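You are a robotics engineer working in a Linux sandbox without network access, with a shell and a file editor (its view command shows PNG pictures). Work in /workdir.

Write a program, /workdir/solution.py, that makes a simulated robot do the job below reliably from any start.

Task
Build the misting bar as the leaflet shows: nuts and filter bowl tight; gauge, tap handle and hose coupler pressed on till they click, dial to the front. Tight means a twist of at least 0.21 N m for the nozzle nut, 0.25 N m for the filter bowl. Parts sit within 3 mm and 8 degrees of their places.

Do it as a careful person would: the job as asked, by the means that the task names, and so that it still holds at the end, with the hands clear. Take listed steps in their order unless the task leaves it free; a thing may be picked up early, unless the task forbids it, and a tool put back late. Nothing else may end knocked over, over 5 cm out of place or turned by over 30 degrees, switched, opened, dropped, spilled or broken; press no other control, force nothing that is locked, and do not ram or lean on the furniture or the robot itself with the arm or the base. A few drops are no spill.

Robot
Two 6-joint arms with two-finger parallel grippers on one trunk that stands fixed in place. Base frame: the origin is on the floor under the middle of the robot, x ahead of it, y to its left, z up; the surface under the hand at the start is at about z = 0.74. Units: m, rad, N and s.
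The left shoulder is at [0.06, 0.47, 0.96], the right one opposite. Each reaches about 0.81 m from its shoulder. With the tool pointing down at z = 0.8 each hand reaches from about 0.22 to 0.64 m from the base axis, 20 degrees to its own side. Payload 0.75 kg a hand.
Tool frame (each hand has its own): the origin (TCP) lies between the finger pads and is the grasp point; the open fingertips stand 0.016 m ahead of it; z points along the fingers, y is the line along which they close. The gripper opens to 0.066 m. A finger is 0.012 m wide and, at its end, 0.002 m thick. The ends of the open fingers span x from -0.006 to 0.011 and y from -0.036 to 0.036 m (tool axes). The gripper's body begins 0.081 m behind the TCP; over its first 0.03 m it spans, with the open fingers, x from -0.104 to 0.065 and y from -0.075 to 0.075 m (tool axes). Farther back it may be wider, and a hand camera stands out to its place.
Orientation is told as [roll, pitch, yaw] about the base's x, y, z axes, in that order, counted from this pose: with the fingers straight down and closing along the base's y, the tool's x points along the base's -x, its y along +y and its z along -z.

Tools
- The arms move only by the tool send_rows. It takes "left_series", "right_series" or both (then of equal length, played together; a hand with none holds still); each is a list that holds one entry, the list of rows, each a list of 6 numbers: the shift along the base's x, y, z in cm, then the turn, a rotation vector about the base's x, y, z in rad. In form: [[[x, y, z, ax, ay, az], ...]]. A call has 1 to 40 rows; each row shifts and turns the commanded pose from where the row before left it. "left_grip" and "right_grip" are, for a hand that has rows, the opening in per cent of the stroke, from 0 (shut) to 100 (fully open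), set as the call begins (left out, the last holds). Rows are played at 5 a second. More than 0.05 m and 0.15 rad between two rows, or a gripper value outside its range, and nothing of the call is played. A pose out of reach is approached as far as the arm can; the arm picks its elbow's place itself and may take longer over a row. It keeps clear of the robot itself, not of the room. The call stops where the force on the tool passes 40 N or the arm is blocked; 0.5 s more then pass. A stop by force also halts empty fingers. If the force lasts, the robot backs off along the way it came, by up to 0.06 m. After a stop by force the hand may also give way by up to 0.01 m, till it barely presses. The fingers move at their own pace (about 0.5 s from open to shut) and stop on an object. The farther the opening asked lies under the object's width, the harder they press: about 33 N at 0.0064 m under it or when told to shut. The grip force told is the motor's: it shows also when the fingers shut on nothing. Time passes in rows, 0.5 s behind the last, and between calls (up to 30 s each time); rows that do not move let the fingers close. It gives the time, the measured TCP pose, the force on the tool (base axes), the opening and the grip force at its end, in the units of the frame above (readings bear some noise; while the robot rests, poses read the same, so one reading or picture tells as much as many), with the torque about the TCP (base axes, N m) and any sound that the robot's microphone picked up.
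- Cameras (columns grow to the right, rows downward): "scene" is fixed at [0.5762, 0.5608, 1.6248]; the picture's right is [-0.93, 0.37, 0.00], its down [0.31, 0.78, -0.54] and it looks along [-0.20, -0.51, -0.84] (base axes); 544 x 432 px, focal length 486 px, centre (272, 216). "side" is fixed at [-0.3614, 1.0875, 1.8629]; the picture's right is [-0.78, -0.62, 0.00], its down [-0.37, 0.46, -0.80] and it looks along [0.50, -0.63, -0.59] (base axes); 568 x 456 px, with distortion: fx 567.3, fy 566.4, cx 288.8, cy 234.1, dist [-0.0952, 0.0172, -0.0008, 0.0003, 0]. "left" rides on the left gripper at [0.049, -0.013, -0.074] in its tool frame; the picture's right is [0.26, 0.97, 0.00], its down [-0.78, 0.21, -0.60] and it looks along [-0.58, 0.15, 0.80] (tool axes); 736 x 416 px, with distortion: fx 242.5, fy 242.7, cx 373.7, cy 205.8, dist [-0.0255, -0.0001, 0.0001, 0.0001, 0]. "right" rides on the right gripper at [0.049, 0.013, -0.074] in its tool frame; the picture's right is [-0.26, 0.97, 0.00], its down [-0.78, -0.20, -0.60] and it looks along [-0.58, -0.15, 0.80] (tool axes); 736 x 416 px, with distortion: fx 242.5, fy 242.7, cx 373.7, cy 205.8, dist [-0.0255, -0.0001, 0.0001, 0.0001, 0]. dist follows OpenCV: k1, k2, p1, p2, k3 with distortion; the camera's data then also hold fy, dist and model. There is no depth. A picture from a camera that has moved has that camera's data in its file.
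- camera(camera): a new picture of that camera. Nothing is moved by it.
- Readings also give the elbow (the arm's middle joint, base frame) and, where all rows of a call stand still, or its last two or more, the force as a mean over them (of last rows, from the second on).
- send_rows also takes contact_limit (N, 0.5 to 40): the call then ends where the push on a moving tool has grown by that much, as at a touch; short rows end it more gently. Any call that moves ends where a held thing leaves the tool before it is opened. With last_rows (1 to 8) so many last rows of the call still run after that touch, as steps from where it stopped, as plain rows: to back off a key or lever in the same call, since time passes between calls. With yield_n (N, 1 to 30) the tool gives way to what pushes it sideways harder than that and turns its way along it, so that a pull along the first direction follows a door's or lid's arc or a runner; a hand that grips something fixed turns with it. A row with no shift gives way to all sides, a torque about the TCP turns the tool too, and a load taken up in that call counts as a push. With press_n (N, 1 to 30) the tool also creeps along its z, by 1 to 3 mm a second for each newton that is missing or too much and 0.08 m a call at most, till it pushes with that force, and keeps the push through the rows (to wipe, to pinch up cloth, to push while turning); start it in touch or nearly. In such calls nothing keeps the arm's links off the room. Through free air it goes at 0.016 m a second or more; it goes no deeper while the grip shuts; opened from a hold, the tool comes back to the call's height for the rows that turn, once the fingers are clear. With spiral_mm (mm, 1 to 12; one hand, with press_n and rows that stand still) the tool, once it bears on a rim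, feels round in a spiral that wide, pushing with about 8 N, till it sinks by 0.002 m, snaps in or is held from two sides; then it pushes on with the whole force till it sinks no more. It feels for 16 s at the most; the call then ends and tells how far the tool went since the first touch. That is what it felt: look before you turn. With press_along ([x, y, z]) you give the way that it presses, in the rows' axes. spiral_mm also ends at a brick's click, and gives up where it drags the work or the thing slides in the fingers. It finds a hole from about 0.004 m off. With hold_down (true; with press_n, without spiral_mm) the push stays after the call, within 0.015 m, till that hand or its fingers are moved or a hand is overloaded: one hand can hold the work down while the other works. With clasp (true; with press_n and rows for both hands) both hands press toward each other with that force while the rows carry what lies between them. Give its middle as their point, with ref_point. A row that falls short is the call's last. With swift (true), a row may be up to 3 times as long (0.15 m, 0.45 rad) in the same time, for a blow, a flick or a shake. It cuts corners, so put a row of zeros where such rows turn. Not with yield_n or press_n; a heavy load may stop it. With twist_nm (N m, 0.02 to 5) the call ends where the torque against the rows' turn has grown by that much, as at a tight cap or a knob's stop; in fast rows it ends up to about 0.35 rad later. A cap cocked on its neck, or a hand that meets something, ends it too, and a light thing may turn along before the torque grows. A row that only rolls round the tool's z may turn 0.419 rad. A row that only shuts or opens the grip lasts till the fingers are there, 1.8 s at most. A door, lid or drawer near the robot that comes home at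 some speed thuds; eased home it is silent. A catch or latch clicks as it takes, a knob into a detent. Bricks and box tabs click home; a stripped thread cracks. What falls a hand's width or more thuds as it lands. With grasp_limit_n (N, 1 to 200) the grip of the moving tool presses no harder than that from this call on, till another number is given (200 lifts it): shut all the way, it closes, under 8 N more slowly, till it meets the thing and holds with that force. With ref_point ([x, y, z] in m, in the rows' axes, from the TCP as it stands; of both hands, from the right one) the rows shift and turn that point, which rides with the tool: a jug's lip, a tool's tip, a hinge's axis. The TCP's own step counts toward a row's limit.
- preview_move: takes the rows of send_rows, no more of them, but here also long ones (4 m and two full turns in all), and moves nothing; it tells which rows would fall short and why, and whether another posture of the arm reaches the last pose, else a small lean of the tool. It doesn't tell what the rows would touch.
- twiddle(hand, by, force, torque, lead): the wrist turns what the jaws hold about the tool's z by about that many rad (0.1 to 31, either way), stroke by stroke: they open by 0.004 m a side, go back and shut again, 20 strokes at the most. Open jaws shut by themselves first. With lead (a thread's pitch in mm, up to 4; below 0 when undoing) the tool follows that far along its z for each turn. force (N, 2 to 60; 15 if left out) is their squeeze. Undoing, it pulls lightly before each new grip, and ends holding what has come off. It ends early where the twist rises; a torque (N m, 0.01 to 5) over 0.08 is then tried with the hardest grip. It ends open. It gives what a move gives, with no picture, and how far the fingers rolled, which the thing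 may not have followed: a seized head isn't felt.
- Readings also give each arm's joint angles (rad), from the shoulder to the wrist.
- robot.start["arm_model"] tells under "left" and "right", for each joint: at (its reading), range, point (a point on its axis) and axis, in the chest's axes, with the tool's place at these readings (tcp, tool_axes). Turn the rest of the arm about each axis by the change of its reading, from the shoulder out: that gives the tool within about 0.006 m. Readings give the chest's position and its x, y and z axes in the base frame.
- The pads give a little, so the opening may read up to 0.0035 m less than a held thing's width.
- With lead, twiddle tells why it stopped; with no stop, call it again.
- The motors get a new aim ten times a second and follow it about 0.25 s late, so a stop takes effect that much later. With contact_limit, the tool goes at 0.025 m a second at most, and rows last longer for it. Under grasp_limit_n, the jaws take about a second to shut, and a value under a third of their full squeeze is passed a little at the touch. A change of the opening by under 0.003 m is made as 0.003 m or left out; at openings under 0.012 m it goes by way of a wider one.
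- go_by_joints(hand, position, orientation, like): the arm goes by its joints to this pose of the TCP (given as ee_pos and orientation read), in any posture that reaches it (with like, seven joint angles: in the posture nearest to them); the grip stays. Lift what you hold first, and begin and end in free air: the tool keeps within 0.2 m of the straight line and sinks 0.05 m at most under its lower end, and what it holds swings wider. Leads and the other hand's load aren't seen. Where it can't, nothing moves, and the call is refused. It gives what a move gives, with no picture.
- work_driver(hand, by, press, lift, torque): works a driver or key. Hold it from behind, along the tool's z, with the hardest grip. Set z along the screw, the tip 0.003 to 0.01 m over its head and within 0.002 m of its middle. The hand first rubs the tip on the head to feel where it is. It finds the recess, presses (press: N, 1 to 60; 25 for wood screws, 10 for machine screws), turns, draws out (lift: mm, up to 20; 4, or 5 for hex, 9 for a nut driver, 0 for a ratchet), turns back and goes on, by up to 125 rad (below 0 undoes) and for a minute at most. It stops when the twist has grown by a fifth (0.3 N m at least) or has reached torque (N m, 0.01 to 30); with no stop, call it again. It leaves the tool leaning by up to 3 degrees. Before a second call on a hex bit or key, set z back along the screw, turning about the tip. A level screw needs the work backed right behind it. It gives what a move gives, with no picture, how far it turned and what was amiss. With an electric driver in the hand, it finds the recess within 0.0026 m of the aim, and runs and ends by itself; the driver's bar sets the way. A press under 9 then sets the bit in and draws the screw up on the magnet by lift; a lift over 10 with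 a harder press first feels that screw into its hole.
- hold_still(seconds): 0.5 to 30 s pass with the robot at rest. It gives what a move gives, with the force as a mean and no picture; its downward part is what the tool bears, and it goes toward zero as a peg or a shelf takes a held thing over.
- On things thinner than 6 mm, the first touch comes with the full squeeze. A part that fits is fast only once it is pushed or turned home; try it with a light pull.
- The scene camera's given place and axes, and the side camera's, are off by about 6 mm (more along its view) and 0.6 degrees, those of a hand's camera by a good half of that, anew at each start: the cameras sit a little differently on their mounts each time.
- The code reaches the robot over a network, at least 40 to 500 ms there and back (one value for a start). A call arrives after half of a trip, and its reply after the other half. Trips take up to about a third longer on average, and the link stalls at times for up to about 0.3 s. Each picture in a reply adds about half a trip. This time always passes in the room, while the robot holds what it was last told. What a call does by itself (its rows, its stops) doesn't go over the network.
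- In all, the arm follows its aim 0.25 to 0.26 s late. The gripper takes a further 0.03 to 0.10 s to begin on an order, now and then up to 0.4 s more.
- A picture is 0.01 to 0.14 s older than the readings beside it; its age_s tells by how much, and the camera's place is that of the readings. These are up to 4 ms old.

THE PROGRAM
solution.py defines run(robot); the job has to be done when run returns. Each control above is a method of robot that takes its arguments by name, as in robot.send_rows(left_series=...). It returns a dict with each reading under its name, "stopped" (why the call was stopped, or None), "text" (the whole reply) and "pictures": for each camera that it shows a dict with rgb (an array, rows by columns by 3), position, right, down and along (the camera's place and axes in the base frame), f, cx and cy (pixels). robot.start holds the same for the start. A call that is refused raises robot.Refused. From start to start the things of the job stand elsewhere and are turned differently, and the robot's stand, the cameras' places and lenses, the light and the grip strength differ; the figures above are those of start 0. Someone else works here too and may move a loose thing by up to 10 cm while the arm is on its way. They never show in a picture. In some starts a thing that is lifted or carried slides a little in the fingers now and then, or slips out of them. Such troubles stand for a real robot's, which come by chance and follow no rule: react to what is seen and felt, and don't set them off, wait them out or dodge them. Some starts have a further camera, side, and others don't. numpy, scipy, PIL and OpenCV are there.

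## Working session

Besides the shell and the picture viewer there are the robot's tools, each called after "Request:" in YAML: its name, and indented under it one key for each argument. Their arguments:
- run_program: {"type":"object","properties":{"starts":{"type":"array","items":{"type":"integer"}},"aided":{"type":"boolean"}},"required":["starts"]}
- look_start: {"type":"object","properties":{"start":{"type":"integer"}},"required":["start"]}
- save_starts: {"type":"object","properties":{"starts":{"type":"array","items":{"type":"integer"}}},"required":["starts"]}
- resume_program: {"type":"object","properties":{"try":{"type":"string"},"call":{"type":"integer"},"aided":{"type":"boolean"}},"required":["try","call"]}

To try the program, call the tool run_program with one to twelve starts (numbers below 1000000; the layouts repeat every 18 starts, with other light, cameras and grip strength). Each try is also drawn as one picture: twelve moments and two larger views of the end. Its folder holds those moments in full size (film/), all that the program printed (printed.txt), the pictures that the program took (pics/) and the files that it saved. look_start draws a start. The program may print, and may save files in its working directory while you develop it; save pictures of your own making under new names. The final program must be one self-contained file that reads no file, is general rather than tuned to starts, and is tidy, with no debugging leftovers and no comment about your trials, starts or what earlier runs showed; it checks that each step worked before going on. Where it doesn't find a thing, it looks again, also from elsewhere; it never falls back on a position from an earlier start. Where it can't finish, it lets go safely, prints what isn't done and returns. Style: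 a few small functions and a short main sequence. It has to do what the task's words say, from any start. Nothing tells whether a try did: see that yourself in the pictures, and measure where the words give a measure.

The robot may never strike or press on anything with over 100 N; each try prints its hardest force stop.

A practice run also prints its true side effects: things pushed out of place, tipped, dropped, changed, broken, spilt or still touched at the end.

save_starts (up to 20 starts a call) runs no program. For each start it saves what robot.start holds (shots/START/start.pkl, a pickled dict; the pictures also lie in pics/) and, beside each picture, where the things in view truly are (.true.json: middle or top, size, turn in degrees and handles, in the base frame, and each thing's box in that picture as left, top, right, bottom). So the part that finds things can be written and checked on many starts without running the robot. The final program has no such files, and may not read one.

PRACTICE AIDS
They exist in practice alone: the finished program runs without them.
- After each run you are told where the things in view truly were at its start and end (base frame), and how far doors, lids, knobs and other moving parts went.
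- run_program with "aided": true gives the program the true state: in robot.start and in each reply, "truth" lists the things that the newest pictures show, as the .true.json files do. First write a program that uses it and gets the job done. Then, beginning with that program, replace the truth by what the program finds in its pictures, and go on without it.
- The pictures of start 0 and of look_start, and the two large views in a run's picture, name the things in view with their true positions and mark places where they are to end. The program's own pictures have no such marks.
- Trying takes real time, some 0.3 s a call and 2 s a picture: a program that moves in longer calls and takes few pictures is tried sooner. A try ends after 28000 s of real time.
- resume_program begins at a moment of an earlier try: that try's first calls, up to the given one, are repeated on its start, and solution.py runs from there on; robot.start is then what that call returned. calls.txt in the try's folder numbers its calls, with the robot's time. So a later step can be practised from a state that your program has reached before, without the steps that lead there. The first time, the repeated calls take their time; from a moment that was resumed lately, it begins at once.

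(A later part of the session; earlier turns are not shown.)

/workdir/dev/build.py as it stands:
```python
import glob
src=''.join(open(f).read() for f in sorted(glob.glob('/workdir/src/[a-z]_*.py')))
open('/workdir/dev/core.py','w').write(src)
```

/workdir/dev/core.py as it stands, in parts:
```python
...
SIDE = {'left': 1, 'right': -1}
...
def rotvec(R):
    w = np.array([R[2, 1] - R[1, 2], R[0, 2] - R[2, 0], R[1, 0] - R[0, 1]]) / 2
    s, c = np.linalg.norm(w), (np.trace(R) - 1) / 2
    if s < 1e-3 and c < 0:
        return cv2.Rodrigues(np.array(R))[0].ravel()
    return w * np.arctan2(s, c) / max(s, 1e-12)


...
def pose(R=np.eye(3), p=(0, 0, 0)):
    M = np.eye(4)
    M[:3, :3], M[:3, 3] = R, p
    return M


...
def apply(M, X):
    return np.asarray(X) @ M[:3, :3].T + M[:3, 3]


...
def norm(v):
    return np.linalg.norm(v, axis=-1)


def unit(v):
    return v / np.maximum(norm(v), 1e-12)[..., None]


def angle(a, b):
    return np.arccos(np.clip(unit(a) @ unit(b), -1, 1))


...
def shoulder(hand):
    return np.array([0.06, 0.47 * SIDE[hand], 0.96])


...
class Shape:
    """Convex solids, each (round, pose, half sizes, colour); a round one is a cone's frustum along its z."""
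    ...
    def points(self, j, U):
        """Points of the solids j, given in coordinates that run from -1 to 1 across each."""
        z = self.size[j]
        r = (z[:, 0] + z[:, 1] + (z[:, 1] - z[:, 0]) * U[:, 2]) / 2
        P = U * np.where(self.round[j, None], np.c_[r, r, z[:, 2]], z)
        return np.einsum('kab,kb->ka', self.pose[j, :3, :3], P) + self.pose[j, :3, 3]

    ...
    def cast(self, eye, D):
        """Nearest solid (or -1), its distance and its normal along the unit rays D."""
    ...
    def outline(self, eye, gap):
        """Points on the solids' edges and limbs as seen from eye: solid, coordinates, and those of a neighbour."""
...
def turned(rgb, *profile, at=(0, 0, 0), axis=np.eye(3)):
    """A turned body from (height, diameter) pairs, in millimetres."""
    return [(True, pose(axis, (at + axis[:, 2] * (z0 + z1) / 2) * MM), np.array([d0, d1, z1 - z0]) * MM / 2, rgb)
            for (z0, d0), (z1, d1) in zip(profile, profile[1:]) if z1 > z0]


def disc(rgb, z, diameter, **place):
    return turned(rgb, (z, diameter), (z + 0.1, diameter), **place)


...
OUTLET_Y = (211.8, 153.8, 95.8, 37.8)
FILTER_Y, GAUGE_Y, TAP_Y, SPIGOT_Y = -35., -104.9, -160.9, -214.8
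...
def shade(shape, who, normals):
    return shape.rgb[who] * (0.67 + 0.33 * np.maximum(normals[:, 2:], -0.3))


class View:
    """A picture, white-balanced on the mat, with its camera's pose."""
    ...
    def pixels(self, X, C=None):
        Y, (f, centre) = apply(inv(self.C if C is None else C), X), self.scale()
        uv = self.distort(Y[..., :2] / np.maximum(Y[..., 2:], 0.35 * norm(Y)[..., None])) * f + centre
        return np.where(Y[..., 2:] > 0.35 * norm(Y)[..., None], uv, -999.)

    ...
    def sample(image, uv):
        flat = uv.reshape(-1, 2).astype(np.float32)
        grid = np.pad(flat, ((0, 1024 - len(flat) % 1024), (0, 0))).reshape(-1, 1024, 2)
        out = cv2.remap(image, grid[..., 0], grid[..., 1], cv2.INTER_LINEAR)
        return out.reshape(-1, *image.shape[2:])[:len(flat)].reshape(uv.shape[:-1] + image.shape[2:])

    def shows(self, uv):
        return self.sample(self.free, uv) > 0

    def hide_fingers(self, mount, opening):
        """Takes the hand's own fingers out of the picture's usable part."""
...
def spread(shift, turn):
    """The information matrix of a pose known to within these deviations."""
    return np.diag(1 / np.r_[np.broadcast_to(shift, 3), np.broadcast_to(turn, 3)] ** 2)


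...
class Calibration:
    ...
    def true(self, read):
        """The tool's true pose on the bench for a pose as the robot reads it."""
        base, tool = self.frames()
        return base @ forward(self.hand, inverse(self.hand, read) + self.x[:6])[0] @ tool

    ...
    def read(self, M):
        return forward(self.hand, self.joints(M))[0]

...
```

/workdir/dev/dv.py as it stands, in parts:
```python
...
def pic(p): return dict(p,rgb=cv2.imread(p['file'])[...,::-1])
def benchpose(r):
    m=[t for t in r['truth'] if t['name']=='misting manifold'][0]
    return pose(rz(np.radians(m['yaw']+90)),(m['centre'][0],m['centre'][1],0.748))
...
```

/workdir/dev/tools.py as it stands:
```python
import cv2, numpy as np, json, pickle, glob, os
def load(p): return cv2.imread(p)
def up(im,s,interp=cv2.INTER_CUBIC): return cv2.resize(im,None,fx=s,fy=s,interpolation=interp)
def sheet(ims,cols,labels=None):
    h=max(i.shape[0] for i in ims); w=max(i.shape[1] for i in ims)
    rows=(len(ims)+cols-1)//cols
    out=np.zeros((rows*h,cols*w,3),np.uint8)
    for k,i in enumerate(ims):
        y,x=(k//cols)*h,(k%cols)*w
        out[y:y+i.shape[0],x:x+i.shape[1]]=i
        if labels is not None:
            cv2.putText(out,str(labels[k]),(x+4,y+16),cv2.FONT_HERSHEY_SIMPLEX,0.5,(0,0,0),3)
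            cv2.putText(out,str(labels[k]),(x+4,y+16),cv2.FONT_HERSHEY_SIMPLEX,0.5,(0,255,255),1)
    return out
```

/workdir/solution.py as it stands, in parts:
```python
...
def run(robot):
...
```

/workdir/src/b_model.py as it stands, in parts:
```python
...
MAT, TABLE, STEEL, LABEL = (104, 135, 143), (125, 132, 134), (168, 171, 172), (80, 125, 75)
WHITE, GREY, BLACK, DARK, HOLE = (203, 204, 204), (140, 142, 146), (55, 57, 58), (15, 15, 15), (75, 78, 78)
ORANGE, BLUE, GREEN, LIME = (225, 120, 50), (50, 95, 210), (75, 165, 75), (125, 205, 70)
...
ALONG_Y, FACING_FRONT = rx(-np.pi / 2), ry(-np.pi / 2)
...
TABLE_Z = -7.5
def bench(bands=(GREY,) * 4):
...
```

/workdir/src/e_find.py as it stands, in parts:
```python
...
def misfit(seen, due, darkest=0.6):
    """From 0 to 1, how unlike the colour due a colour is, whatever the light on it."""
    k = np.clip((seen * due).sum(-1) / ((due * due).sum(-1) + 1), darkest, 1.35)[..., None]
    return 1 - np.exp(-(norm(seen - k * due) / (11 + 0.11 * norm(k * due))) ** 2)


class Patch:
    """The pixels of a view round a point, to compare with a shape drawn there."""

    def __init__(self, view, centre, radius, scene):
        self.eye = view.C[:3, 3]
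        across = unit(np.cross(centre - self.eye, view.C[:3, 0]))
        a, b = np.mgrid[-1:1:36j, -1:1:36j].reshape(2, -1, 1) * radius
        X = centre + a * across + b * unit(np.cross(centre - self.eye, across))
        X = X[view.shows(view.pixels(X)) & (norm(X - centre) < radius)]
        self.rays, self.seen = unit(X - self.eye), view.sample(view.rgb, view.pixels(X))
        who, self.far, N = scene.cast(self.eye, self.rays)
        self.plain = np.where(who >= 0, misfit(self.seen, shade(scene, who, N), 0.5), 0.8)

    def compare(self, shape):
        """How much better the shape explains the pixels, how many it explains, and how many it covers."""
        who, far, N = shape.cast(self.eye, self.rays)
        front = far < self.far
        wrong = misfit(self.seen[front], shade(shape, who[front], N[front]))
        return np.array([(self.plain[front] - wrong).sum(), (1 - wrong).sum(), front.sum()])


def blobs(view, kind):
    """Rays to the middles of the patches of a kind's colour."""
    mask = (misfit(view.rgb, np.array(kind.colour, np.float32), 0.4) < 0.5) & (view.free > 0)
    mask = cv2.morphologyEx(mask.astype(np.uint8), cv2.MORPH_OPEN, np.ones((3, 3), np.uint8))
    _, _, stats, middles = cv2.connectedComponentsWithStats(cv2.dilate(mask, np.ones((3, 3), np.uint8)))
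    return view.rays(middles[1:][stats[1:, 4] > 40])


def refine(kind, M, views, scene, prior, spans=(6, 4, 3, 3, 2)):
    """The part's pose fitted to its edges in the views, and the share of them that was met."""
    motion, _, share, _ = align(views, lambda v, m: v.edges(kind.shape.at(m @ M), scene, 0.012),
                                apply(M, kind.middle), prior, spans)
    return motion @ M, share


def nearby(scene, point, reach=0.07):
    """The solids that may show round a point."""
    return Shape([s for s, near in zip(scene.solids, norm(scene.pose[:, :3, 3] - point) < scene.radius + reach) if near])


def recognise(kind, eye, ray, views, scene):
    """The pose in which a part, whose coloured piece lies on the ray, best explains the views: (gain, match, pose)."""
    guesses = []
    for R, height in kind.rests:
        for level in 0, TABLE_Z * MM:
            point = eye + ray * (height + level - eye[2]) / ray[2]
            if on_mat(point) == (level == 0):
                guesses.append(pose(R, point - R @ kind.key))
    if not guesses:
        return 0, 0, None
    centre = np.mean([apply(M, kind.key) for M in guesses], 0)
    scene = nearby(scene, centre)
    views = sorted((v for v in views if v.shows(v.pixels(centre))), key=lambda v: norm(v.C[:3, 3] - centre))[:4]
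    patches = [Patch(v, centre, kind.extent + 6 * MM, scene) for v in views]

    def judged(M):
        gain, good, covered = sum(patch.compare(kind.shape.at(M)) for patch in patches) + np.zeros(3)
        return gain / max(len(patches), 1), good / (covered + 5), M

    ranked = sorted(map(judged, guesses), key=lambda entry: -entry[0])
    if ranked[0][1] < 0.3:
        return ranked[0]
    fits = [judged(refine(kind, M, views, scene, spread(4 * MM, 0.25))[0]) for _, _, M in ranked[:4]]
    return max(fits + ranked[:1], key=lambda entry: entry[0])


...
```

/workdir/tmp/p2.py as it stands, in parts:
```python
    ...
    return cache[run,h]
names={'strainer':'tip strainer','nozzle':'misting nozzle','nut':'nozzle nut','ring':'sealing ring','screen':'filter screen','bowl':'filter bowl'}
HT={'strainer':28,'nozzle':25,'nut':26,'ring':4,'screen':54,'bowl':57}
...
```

View /workdir/tmp/a.png

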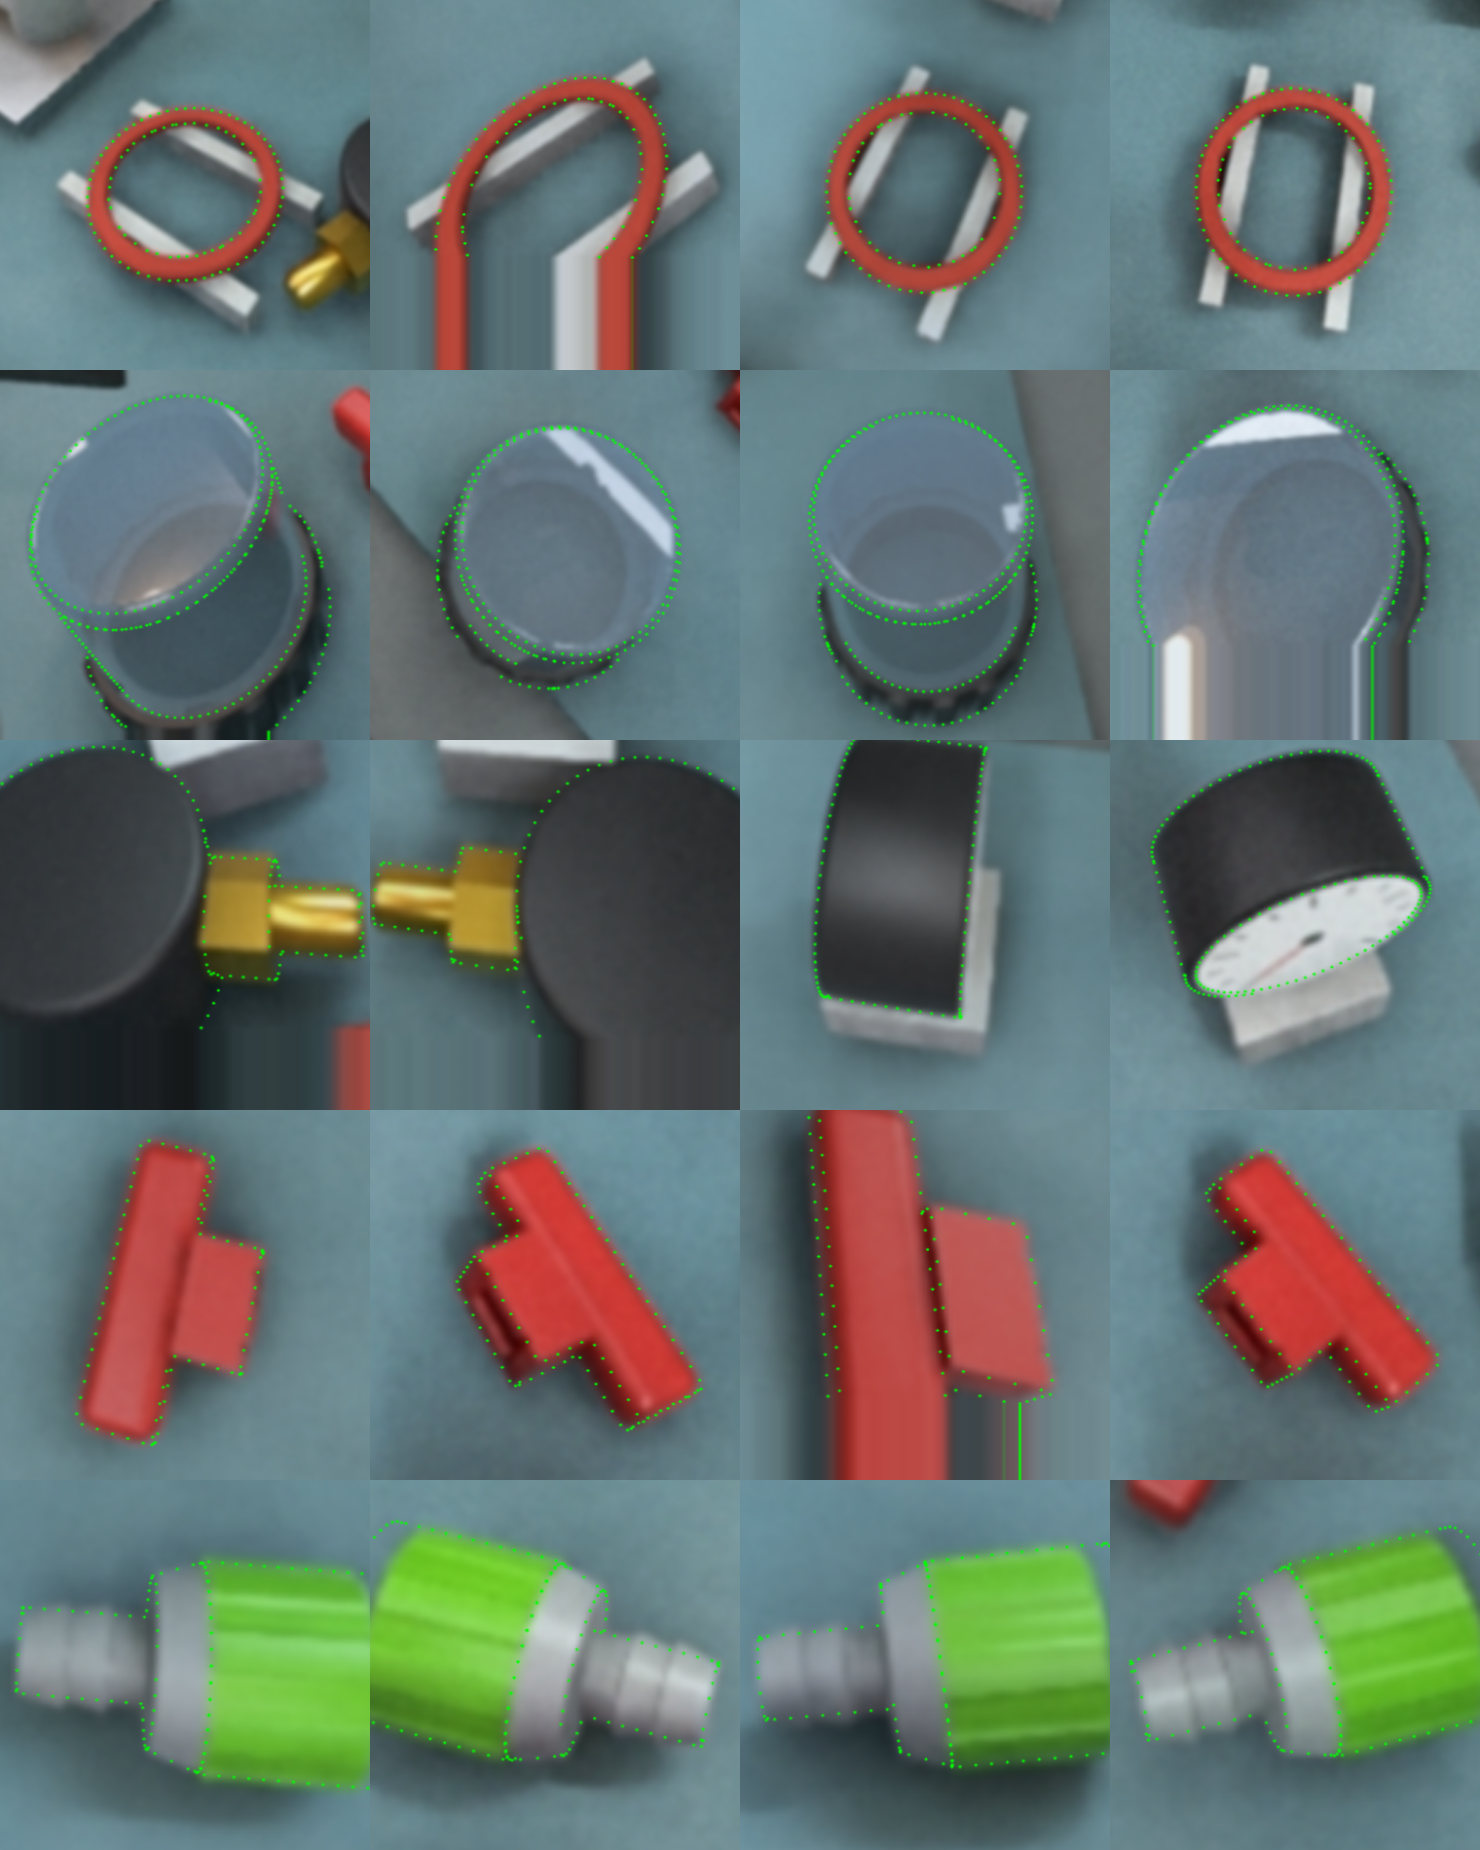

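View /workdir/tmp/b.png

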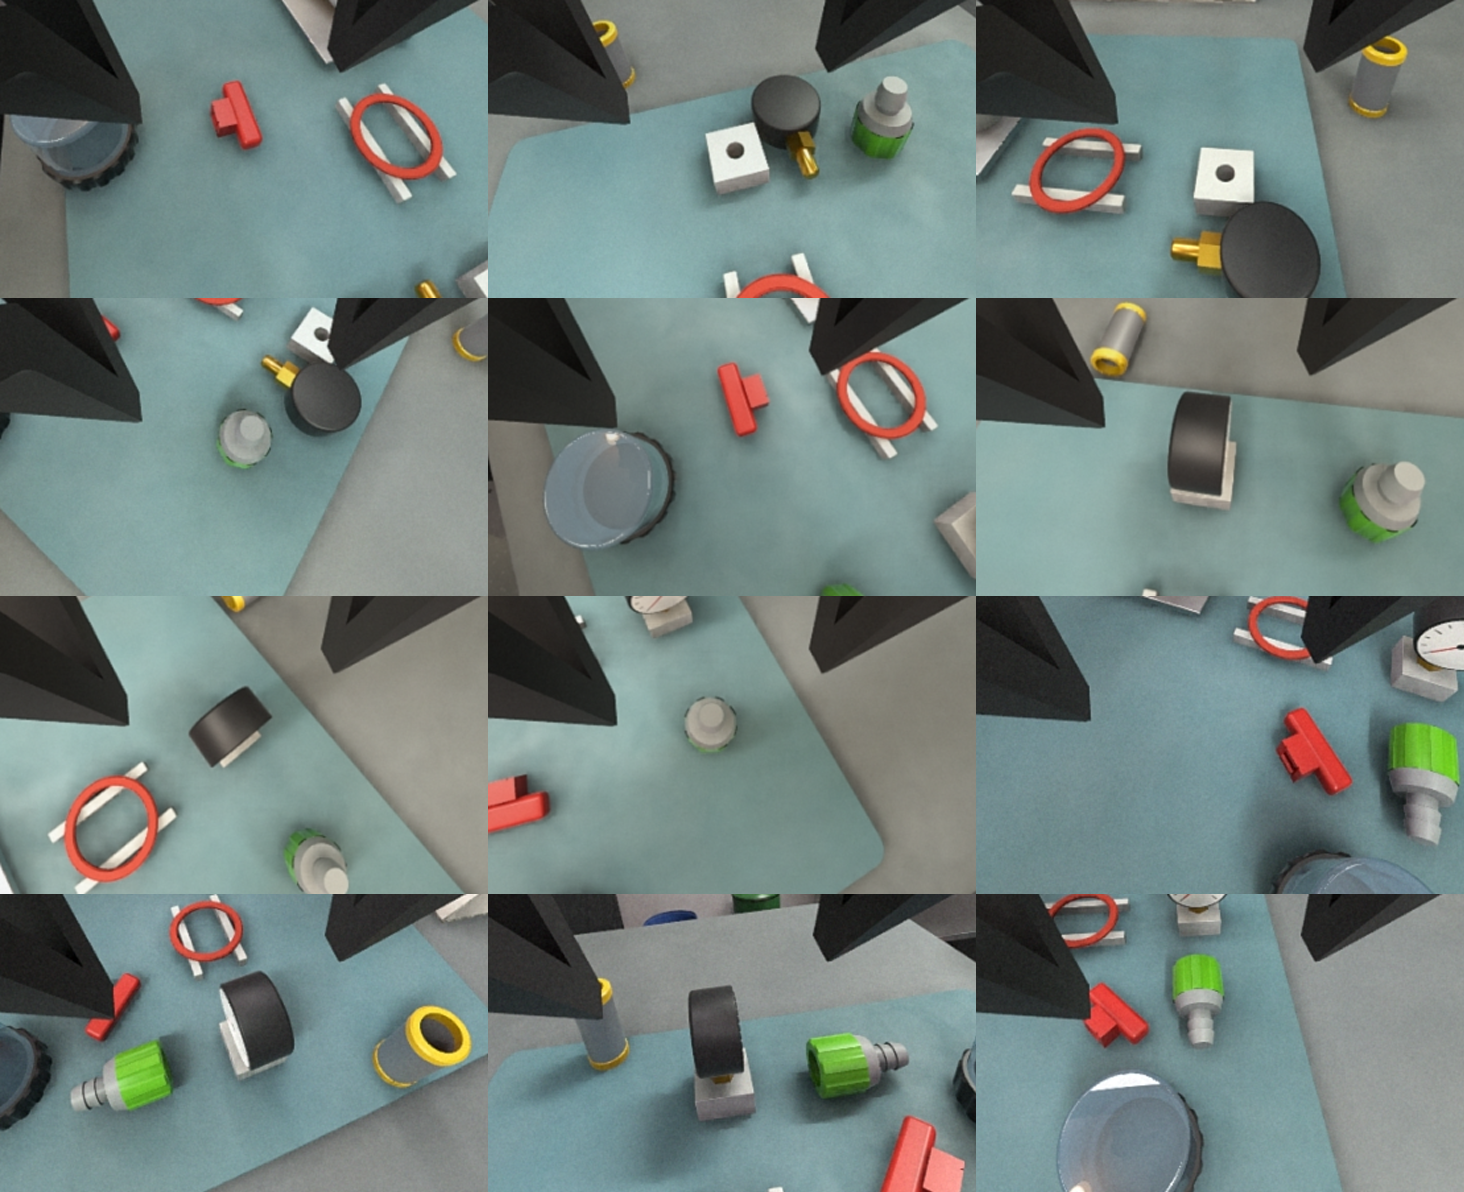

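```bash
cd /workdir/src; python - <<'E'
s=open('b_model.py').read()
a=s.index("WHITE, GREY"); b=s.index("ALONG_Y")
s=s[:a]+"""WHITE, GREY, MESH, HOLE = (203, 204, 204), (148, 156, 156), (105, 115, 118), (75, 78, 78)
BLACK, DARK, BRASS, GLASS = (52, 57, 59), (11, 12, 12), (160, 132, 52), (100, 121, 137)
ORANGE, BLUE, GREEN, LIME = (208, 115, 48), (52, 93, 195), (78, 162, 90), (110, 195, 62)
RED, YELLOW = (185, 67, 60), (202, 185, 60)
"""+s[b:]
open('b_model.py','w').write(s)
s=open('e_find.py').read()
a=s.index("class Patch"); b=s.index("def refine")
s=s[:a]+'''class Patch:
    """A square of a view round a point, to compare with shapes drawn there."""
    SIZE = 45

    def __init__(self, view, centre, radius, scene):
        self.eye = view.C[:3, 3]
        across = unit(np.cross(centre - self.eye, view.C[:3, 0]))
        self.axes = np.array([across, unit(np.cross(centre - self.eye, across))])
        self.cell = radius / (self.SIZE // 2)
        X = centre + (np.indices((self.SIZE, self.SIZE))[::-1].reshape(2, -1).T * self.cell - radius) @ self.axes
        self.rays, self.seen = unit(X - self.eye), view.sample(view.rgb, view.pixels(X))
        self.free = view.shows(view.pixels(X))
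        who, self.far, N = scene.cast(self.eye, self.rays)
        self.plain, self.gains = np.where(who >= 0, misfit(self.seen, shade(scene, who, N), 0.5), 0.8), {}

    def compare(self, shape):
        """How much better the shape explains the pixels, how many it explains, and how many it covers."""
        who, far, N = shape.cast(self.eye, self.rays)
        front = (far < self.far) & self.free
        wrong = misfit(self.seen[front], shade(shape, who[front], N[front]))
        return np.array([(self.plain[front] - wrong).sum(), (1 - wrong).sum(), front.sum()])

    def slide(self, shape, shifts):
        """Roughly how much better the shape explains the pixels at each of these shifts."""
        who, far, _ = shape.cast(self.eye, self.rays)
        total, square = 0, (self.SIZE, self.SIZE)
        for rgb in set(map(tuple, shape.rgb)):
            if rgb not in self.gains:
                gain = (self.plain - misfit(self.seen, np.array(rgb), 0.45)) * self.free
                self.gains[rgb] = gain.reshape(square).astype(np.float32)
            stencil = ((far < self.far) & (shape.rgb == rgb).all(1)[who]).reshape(square).astype(np.float32)
            total = total + cv2.filter2D(self.gains[rgb], -1, stencil, borderType=cv2.BORDER_CONSTANT)
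        return View.sample(total, shifts @ self.axes.T / self.cell + self.SIZE // 2)


def blobs(view, kind, scene):
    """Points on the table under the patches of a kind's colour that the scene does not explain."""
    rgb, eye = view.rgb[::2, ::2], view.C[:3, 3]
    mask = (misfit(rgb, np.array(kind.colour, np.float32), 0.4) < 0.5) & (view.free[::2, ::2] > 0)
    rays = view.rays(np.argwhere(mask)[:, ::-1] * 2.)
    X = eye + rays * (kind.key_height - eye[2]) / np.minimum(rays[:, 2:], -0.01)
    keep = (rays[:, 2] < -0.3) & (np.abs(X[:, 0] + 0.035) < 0.225) & (np.abs(X[:, 1]) < 0.62)
    who, _, N = scene.cast(eye, rays[keep])
    keep[keep] = (who >= 0) & (misfit(rgb[mask][keep], shade(scene, who, N), 0.5) > 0.6)
    mask[mask] = keep
    mask = cv2.morphologyEx(mask.astype(np.uint8), cv2.MORPH_OPEN, np.ones((2, 2), np.uint8))
    _, _, stats, middles = cv2.connectedComponentsWithStats(mask)
    rays = view.rays(middles[1:] * 2 - 1)
    far = (kind.key_height - eye[2]) / np.minimum(rays[:, 2], -0.01)
    area = stats[1:, 4] * (2 * far / view.lens['f']) ** 2
    return [(a, point) for a, point in zip(area, eye + rays * far[:, None]) if a > kind.least_area]


'''+s[b:]
a=s.index("def recognise")
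s=s[:a]+'''def ground(X):
    """The height of the mat or the table under points."""
    return np.where((np.abs(X[..., 0] + 0.05) < 0.17) & (np.abs(X[..., 1]) < 0.44), 0, TABLE_Z * MM)


def seeing(views, point, most=4):
    return sorted((v for v in views if v.shows(v.pixels(point))), key=lambda v: norm(v.C[:3, 3] - point))[:most]


def recognise(kind, point, views, scene):
    """The resting pose near a point in which a part best explains the views: (gain, match, pose)."""
    scene, views, slack = nearby(scene, point), seeing(views, point), 0.7 * kind.extent
    if not views:
        return 0, 0, None
    patches = [Patch(v, point, kind.extent + slack, scene) for v in views]
    steps = np.linspace(-slack, slack, 21)
    places = point + np.stack(np.meshgrid(steps, steps, [0, 3.5 * MM]), -1).reshape(-1, 3)
    places[:, 2] += ground(places) - point[2]
    guesses = []
    for R, height in kind.rests:
        centre = np.r_[point[:2], height]
        shape = kind.shape.at(pose(R, centre - R @ kind.middle))
        gains = sum(patch.slide(shape, places + UP * height - centre) for patch in patches)
        guesses.append((gains.max(), pose(R, places[gains.argmax()] + UP * height - R @ kind.middle)))

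    def judged(M):
        gain, good, covered = sum(patch.compare(kind.shape.at(M)) for patch in patches)
        return gain / len(patches) * (patches[0].cell / MM) ** 2, good / (covered + 5), M

    chosen = []
    for _, M in sorted(guesses, key=lambda entry: -entry[0]):
        if len(chosen) < 4 and all(kind.turn_between(M, other) > 0.5 for other in chosen):
            chosen.append(M)
    ranked = [judged(M) for M in chosen]
    ranked += [judged(refine(kind, M, views, scene, spread(3 * MM, 0.2))[0]) for _, match, M in ranked if match > 0.4]
    return max(ranked, key=lambda entry: entry[0])


def detect(kind, views, scene, wanted=lambda point: True):
    """The parts of a kind that the views show on the table, the clearest first: (gain, match, pose)."""
    found, tried = [], []
    for _, point in sorted((blob for v in views for blob in blobs(v, kind, scene)), key=lambda blob: -blob[0]):
        if wanted(point) and all(norm((point - other)[:2]) > 0.6 * kind.extent for other in tried):
            gain, match, M = recognise(kind, point, views, scene)
            tried.append(point)
            if match > 0.55 and gain > kind.least_gain:
                found.append((gain, match, M))
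                tried.append(apply(M, kind.middle))
    kept = []
    for gain, match, M in sorted(found, key=lambda entry: -entry[0]):
        if all(norm(apply(M, kind.middle) - apply(other[2], kind.middle)) > kind.extent for other in kept):
            kept.append((gain, match, M))
    return kept
'''
open('e_find.py','w').write(s)
E
cat > b_parts.py <<'E'


# ---------------------------------------------------------------- the parts (mm, z up as fitted, origin at the foot)

class Kind:
    """A kind of part: its shape, the colour that it is found by and the tilts at which it comes to rest."""

    def __init__(self, name, solids, colour, tilts, symmetry=0, least_gain=60):
        self.name, self.shape, self.colour = name, Shape(solids), colour
        self.symmetry, self.least_gain, self.least_area = symmetry, least_gain, 25 * MM ** 2
        self.hull = np.concatenate([self.shape.points(*self.shape.outline(eye, 0.01)[:2])
                                    for eye in np.array([[.2, .2, .2], [-.2, -.2, -.2]])])
        self.height = self.hull[:, 2].max()
        self.middle = UP * self.height / 2
        self.extent = norm(self.hull - self.middle).max()
        self.key_height = min(self.height / 2, 15 * MM)
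        turns = [rz(yaw) @ ry(tilt) for tilt in np.radians(tilts)
                 for yaw in (np.arange(18) * np.pi / 9 if symmetry or abs(np.sin(tilt)) > 0.1 else [0])]
        self.rests = [(R, -((self.hull - self.middle) @ R[2]).min()) for R in turns]

    def turn_between(self, A, B):
        """The angle between two poses, leaving out turns that the part's symmetry hides."""
        if not self.symmetry:
            return angle(A[:3, 2], B[:3, 2])
        return min(norm(rotvec(A[:3, :3] @ rz(2 * np.pi * k / self.symmetry) @ B[:3, :3].T))
                   for k in range(self.symmetry))


def nozzle(name, rgb):
    return Kind(name, turned(rgb, (0, 5.6), (1, 7.7), (6.1, 7.7), (6.1, 18.9), (9, 18.9), (9, 12.9), (21.4, 12.9),
                             (25.1, 8.9)) + disc(WHITE, 25.1, 5), rgb, (0, 43, 103))


STRAINER = Kind('tip strainer', turned(MESH, (0, 9.7), (1.6, 11.9), (19.5, 11.9))
                + turned(GREEN, (19.5, 18.9), (28.3, 18.9)) + disc((27, 58, 30), 28.3, 9.2), GREEN, (0, 50, 80, 180))
NOZZLES = {ORANGE: nozzle('orange nozzle', ORANGE), BLUE: nozzle('blue nozzle', BLUE)}
NUT = Kind('nozzle nut', turned(BLACK, (0, 31.5), (18.6, 31.5), (18.6, 30.3), (23.6, 30.3), (25.3, 27.5))
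           + disc(DARK, 25.3, 14.2), BLACK, (0, 90), least_gain=250)
RING = Kind('sealing ring', sum((turned(RED, (-4, 5.4), (4, 5.4), at=rz(a) @ [23.5, 0, 2.5], axis=rz(a) @ ALONG_Y)
                                 for a in np.arange(20) * np.pi / 10), []), RED, (0,))
SCREEN = Kind('filter screen', turned(YELLOW, (0, 25.5), (5.6, 25.5)) + turned(MESH, (5.6, 23.5), (47.6, 23.5))
              + turned(YELLOW, (47.6, 25.5), (53.2, 25.5)) + disc((45, 45, 30), 53.2, 17.5)
              + disc((45, 45, 30), -0.1, 17.5), YELLOW, (0, 90))
BOWL = Kind('filter bowl', turned(BLACK, (0, 53.9), (11.4, 53.9))
            + turned(GLASS, (11.4, 46.2), (53, 46.2), (56, 43.6)), BLACK, (0, 90))
GAUGE = Kind('gauge', turned(BRASS, (0, 8.1), (12.5, 8.1), (12.5, 14.9), (22, 14.9))
             + turned(BLACK, (-10.5, 41.4), (10.7, 41.4), at=(0, 0, 42.5), axis=FACING_FRONT)
             + disc(WHITE, 10.7, 38.1, at=(0, 0, 42.5), axis=FACING_FRONT), BLACK, (0, 90, -90), 1, 300)
HANDLE = Kind('tap handle', box((0, 0, 6), (13.7, 18, 12), RED) + box((0, 0, 17.8), (9, 43.3, 11.6), RED),
              RED, (0, 100), 2, 150)
COUPLER = Kind('hose coupler', turned(LIME, (0, 28.5), (23, 28.5))
               + turned(GREY, (23, 28.2), (30, 23.4), (30, 11.7), (49, 11.7)), LIME, (0, 90))
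RING.rests.append((np.eye(3), 12 * MM))
E
cat > /workdir/tmp/p1.py <<'E'
import sys; sys.path.insert(0,'/workdir/dev')
from pm import *
S=bench((ORANGE,BLUE,ORANGE,BLUE))
def loadviews(run,h,D=pickle.load(open('/workdir/tmp/k1.pkl','rb'))):
    mount,res,B,truth=D[run,h]; Vs=[]
    for p,r,C,ok in res:
        V=View(pic(p),C); V.hide_fingers(mount,r[h+'_grip_width']); V.ok=ok; Vs.append(V)
    return Vs,B,truth
KS={'left':[('strainer',STRAINER),('nozzle',NOZZLES[BLUE]),('nozzle',NOZZLES[ORANGE]),('nut',NUT)],'right':[('ring',RING),('screen',SCREEN),('gauge',GAUGE),('bowl',BOWL),('handle',HANDLE),('coupler',COUPLER)]}
if __name__=='__main__':
  out=[]
  for run in('006_start2','006_start9','006_start11','006_start12'):
    for h in SIDE:
        Vs,B,truth=loadviews(run,h); Vs=Vs[:4]+Vs[9::int(sys.argv[1])]
        for name,k in KS[h]:
            t=time.time(); F=detect(k,Vs,S,lambda p:p[1]*SIDE[h]>0.2)
            s=''
            for g,m,M in F:
                c=apply(M,k.middle); tr=min(truth,key=lambda t:norm(apply(inv(B),t['centre'])-c)); e=(c-apply(inv(B),tr['centre']))*1e3
                s+=' [%d %.2f t%d'%(g,m,np.degrees(angle(M[:3,2],UP)))+(' /%d e%.1f]'%(tr['tilt'],norm(e)) if norm(e)<15 else ' at%s]'%(c*1e3).round())
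                out.append((run,h,name,k.colour,M,g,m))
            print(run[4:],name,'%.0fs'%(time.time()-t),s)
  pickle.dump(out,open('tmp/p1.pkl','wb'))
E
cd /workdir; time python tmp/p1.py 3
```

```text
start2 strainer 4s  [247 0.82 t0 /0 e0.5] [242 0.83 t1 /0 e0.7] [222 0.85 t49 /50 e0.9] [209 0.73 t2 /0 e0.7]
start2 nozzle 1s  [248 0.82 t103 /103 e0.7] [233 0.78 t0 /0 e0.8]
start2 nozzle 0s  [132 0.73 t2 /0 e1.0] [116 0.79 t103 /0 e1.6]
start2 nut 5s  [753 0.90 t0 /0 e0.7] [629 0.87 t0 /0 e1.1] [484 0.87 t0 /0 e0.5]
start2 ring 1s  [520 0.65 t0 /0 e0.9]
start2 screen 4s  [344 0.74 t0 /0 e0.9]
start2 gauge 10s  [1010 0.86 t2 at[ 162. -637.   27.]] [792 0.83 t90 at[ -10. -350.   11.]] [633 0.77 t0 at[  92. -634.   28.]] [625 0.61 t1 at[ -63. -633.   28.]]
start2 bowl 6s  [1295 0.67 t95 at[ 170. -642.   24.]] [535 0.58 t89 at[ 111. -638.   25.]] [145 0.91 t0 /0 e1.2]
start2 handle 2s  [428 0.70 t0 at[-115. -289.   12.]]
start2 coupler 1s  [672 0.85 t88 at[-134. -376.   14.]]
start9 strainer 3s  [269 0.86 t0 /0 e0.4] [258 0.84 t0 /0 e0.4] [226 0.83 t1 /0 e0.1] [167 0.74 t1 /0 e0.6]
start9 nozzle 1s  [225 0.74 t0 /0 e0.6] [197 0.75 t0 /0 e1.3]
start9 nozzle 1s  [219 0.73 t42 /43 e0.8] [215 0.68 t0 /0 e1.0]
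start9 nut 5s  [788 0.90 t0 /0 e1.0] [714 0.90 t0 /0 e0.6] [547 0.90 t0 /0 e0.6] [456 0.79 t0 /0 e1.2]
start9 ring 1s  [597 0.69 t0 /0 e1.1]
start9 screen 3s  [319 0.73 t0 /0 e1.3]
start9 gauge 9s  [957 0.85 t0 at[  90. -634.   28.]] [821 0.84 t0 at[ 159. -634.   25.]] [568 0.85 t90 at[ -67. -395.   11.]] [330 0.58 t0 at[ -34. -641.   28.]]
start9 bowl 5s  [966 0.68 t95 at[ 115. -646.   24.]] [419 0.94 t0 /0 e1.2]
start9 handle 2s  [547 0.75 t94 at[-117. -253.    7.]]
start9 coupler 0s  [344 0.85 t0 at[-115. -380.   26.]]
start11 strainer 6s  [274 0.84 t1 /0 e0.5] [222 0.85 t0 /0 e0.7] [221 0.82 t0 /0 e0.6] [213 0.83 t50 /51 e0.6]
start11 nozzle 1s  [207 0.78 t0 /0 e1.2] [201 0.74 t42 /43 e0.4]
start11 nozzle 2s  [227 0.73 t0 /0 e0.7] [205 0.67 t103 /103 e0.8]
start11 nut 4s  [944 0.92 t0 /0 e1.3] [835 0.91 t0 /0 e0.9] [535 0.83 t0 /0 e0.5] [484 0.85 t0 /0 e0.7]
start11 ring 1s  [580 0.70 t0 /0 e1.0]
start11 screen 2s  [175 0.73 t91 /90 e1.2]
start11 gauge 11s  [1209 0.85 t5 at[ 148. -633.   24.]] [979 0.75 t3 at[  82. -642.   29.]] [903 0.67 t0 at[  15. -636.   28.]] [693 0.88 t0 at[ -30. -385.   36.]]
start11 bowl 6s  [1746 0.80 t94 at[ 168. -647.   24.]] [384 0.59 t87 at[-153. -642.   23.]] [188 0.95 t0 /0 e0.6]
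start11 handle 2s  [496 0.66 t92 at[-103. -262.    7.]]
start11 coupler 0s  [223 0.86 t0 at[-115. -380.   25.]]
start12 strainer 3s  [250 0.80 t1 /0 e0.8] [224 0.80 t1 /0 e0.6] [169 0.66 t1 /0 e0.4] [165 0.74 t50 /0 e8.2]
start12 nozzle 1s  [197 0.71 t0 /0 e0.7] [179 0.70 t0 /0 e4.8]
start12 nozzle 0s  [240 0.77 t104 /103 e1.1]
start12 nut 4s  [567 0.86 t0 /0 e1.1] [563 0.88 t0 /0 e0.7]
start12 ring 1s  [460 0.71 t0 /0 e1.0]
start12 screen 5s 
start12 gauge 13s  [1242 0.88 t0 at[ 140. -627.   28.]] [716 0.81 t0 at[ -30. -385.   36.]]
start12 bowl 7s  [1029 0.64 t96 at[ 211. -638.   23.]] [583 0.56 t87 at[-267. -263.   22.]] [317 0.92 t0 /0 e1.5]
start12 handle 3s  [542 0.75 t95 at[-106. -328.    7.]]
start12 coupler 1s  [696 0.88 t88 at[-104. -381.   15.]]
real	2m18.746s
user	2m18.273s
sys	0m0.270s
```

```bash
cd /workdir; cat > tmp/l1.py <<'E'
import sys,json; sys.path.insert(0,'/workdir/dev')
from dv import *
for s in range(18):
    st=pickle.load(open(f'shots/{s}/start.pkl','rb')); T={}
    for f in glob.glob(f'shots/{s}/pics/*.true.json'):
        j=json.load(open(f)); j=j if isinstance(j,list) else j.get('things',j)
        for t in j: T[t['name'],tuple(t['centre'])]=t
    m=[t for t in T.values() if t['name']=='misting manifold'][0]; c=np.array(m['centre'])
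    dL=lambda y:norm((c+[0,y/1e3,0]-shoulder('left'))[:2]); dR=lambda y:norm((c+[0,y/1e3,0]-shoulder('right'))[:2])
    far=lambda h,names:max([norm((t['centre']-shoulder(h))[:2]) for t in T.values() if t['name'] in names] or [0])
    print(s,c[:2],'outL',np.round([dL(y) for y in OUTLET_Y],2),'outR',np.round([dR(y) for y in OUTLET_Y],2),'R',np.round([dR(y) for y in(FILTER_Y,GAUGE_Y,TAP_Y,SPIGOT_Y)],2),'partsL %.2f'%far('left',('tip strainer','misting nozzle','nozzle nut')),'R %.2f'%far('right',('filter screen','filter bowl')))
ims=[]
sys.path.insert(0,'/workdir/tmp')
from p1 import loadviews
for run in('006_start2','006_start9','006_start11','006_start12'):
    acc=0;n=0
    X=np.stack(np.broadcast_arrays(np.arange(0.35,-0.4,-0.002)[:,None],np.arange(0.75,-0.75,-0.002)[None],-0.0075),-1)
    for h in SIDE:
        for V in loadviews(run,h)[0]:
            uv=V.pixels(X); w=V.shows(uv)*np.clip((V.C[2,3]/norm(X-V.C[:3,3])),0,1)**6; acc=acc+V.sample(V.rgb,uv)*w[...,None]; n=n+w
    im=(acc/(n[...,None]+1e-9))[...,::-1].clip(0,255).astype(np.uint8).copy()
    for y in np.arange(-.7,.71,.1): cv2.putText(im,'%d'%round(y*100),(int((0.75-y)/.002)-8,14),0,.4,(0,255,255)); cv2.line(im,(int((0.75-y)/.002),16),(int((0.75-y)/.002),375),(0,200,200),1)
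    for x in np.arange(-.3,.31,.1): cv2.putText(im,'%d'%round(x*100),(0,int((0.35-x)/.002)),0,.4,(0,255,255)); cv2.line(im,(20,int((0.35-x)/.002)),(750,int((0.35-x)/.002)),(0,200,200),1)
    ims.append(im)
cv2.imwrite('tmp/a.png',sheet(ims,2))
E
python tmp/l1.py
```

```text
0 [ 0.545 -0.08 ] outL [0.59 0.63 0.66 0.71] outR [0.77 0.73 0.69 0.65] R [0.6  0.56 0.54 0.52] partsL 0.65 R 0.59
1 [ 0.498 -0.022] outL [0.52 0.55 0.59 0.63] outR [0.79 0.74 0.7  0.65] R [0.6  0.56 0.52 0.5 ] partsL 0.58 R 0.55
2 [ 0.495 -0.08 ] outL [0.55 0.59 0.63 0.67] outR [0.74 0.7  0.65 0.61] R [0.56 0.52 0.49 0.47] partsL 0.61 R 0.47
3 [ 0.545 -0.03 ] outL [0.56 0.6  0.63 0.67] outR [0.81 0.77 0.72 0.68] R [0.63 0.59 0.56 0.53] partsL 0.63 R 0.60
4 [ 0.445 -0.03 ] outL [0.48 0.52 0.56 0.6 ] outR [0.76 0.71 0.66 0.61] R [0.56 0.51 0.48 0.45] partsL 0.55 R 0.40
5 [0.445 0.02 ] outL [0.45 0.49 0.52 0.56] outR [0.8  0.75 0.7  0.65] R [0.6  0.54 0.51 0.47] partsL 0.48 R 0.52
6 [ 0.495 -0.03 ] outL [0.52 0.56 0.59 0.63] outR [0.78 0.74 0.69 0.65] R [0.59 0.55 0.52 0.49] partsL 0.57 R 0.51
7 [0.495 0.02 ] outL [0.5  0.53 0.56 0.6 ] outR [0.83 0.78 0.73 0.68] R [0.63 0.58 0.55 0.51] partsL 0.56 R 0.53
8 [0.495 0.07 ] outL [0.47 0.5  0.53 0.57] outR [0.87 0.82 0.77 0.72] R [0.67 0.62 0.58 0.54] partsL 0.54 R 0.55
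9 [ 0.495 -0.03 ] outL [0.52 0.56 0.59 0.63] outR [0.78 0.74 0.69 0.65] R [0.59 0.55 0.52 0.49] partsL 0.56 R 0.48
10 [ 0.495 -0.03 ] outL [0.52 0.56 0.59 0.63] outR [0.78 0.74 0.69 0.65] R [0.59 0.55 0.52 0.49] partsL 0.56 R 0.47
11 [0.495 0.02 ] outL [0.5  0.53 0.56 0.6 ] outR [0.83 0.78 0.73 0.68] R [0.63 0.58 0.55 0.51] partsL 0.56 R 0.48
12 [ 0.495 -0.08 ] outL [0.55 0.59 0.63 0.67] outR [0.74 0.7  0.65 0.61] R [0.56 0.52 0.49 0.47] partsL 0.61 R 0.48
13 [ 0.484 -0.126] outL [0.57 0.61 0.66 0.7 ] outR [0.7  0.65 0.61 0.57] R [0.52 0.49 0.46 0.44] partsL 0.61 R 0.52
14 [ 0.545 -0.08 ] outL [0.59 0.63 0.66 0.71] outR [0.77 0.73 0.69 0.65] R [0.6  0.56 0.54 0.52] partsL 0.66 R 0.58
15 [ 0.536 -0.067] outL [0.58 0.61 0.65 0.69] outR [0.78 0.73 0.69 0.65] R [0.6  0.56 0.53 0.51] partsL 0.65 R 0.57
16 [ 0.495 -0.03 ] outL [0.52 0.56 0.59 0.63] outR [0.78 0.74 0.69 0.65] R [0.59 0.55 0.52 0.49] partsL 0.54 R 0.43
17 [ 0.545 -0.08 ] outL [0.59 0.63 0.66 0.71] outR [0.77 0.73 0.69 0.65] R [0.6  0.56 0.54 0.52] partsL 0.66 R 0.55
```

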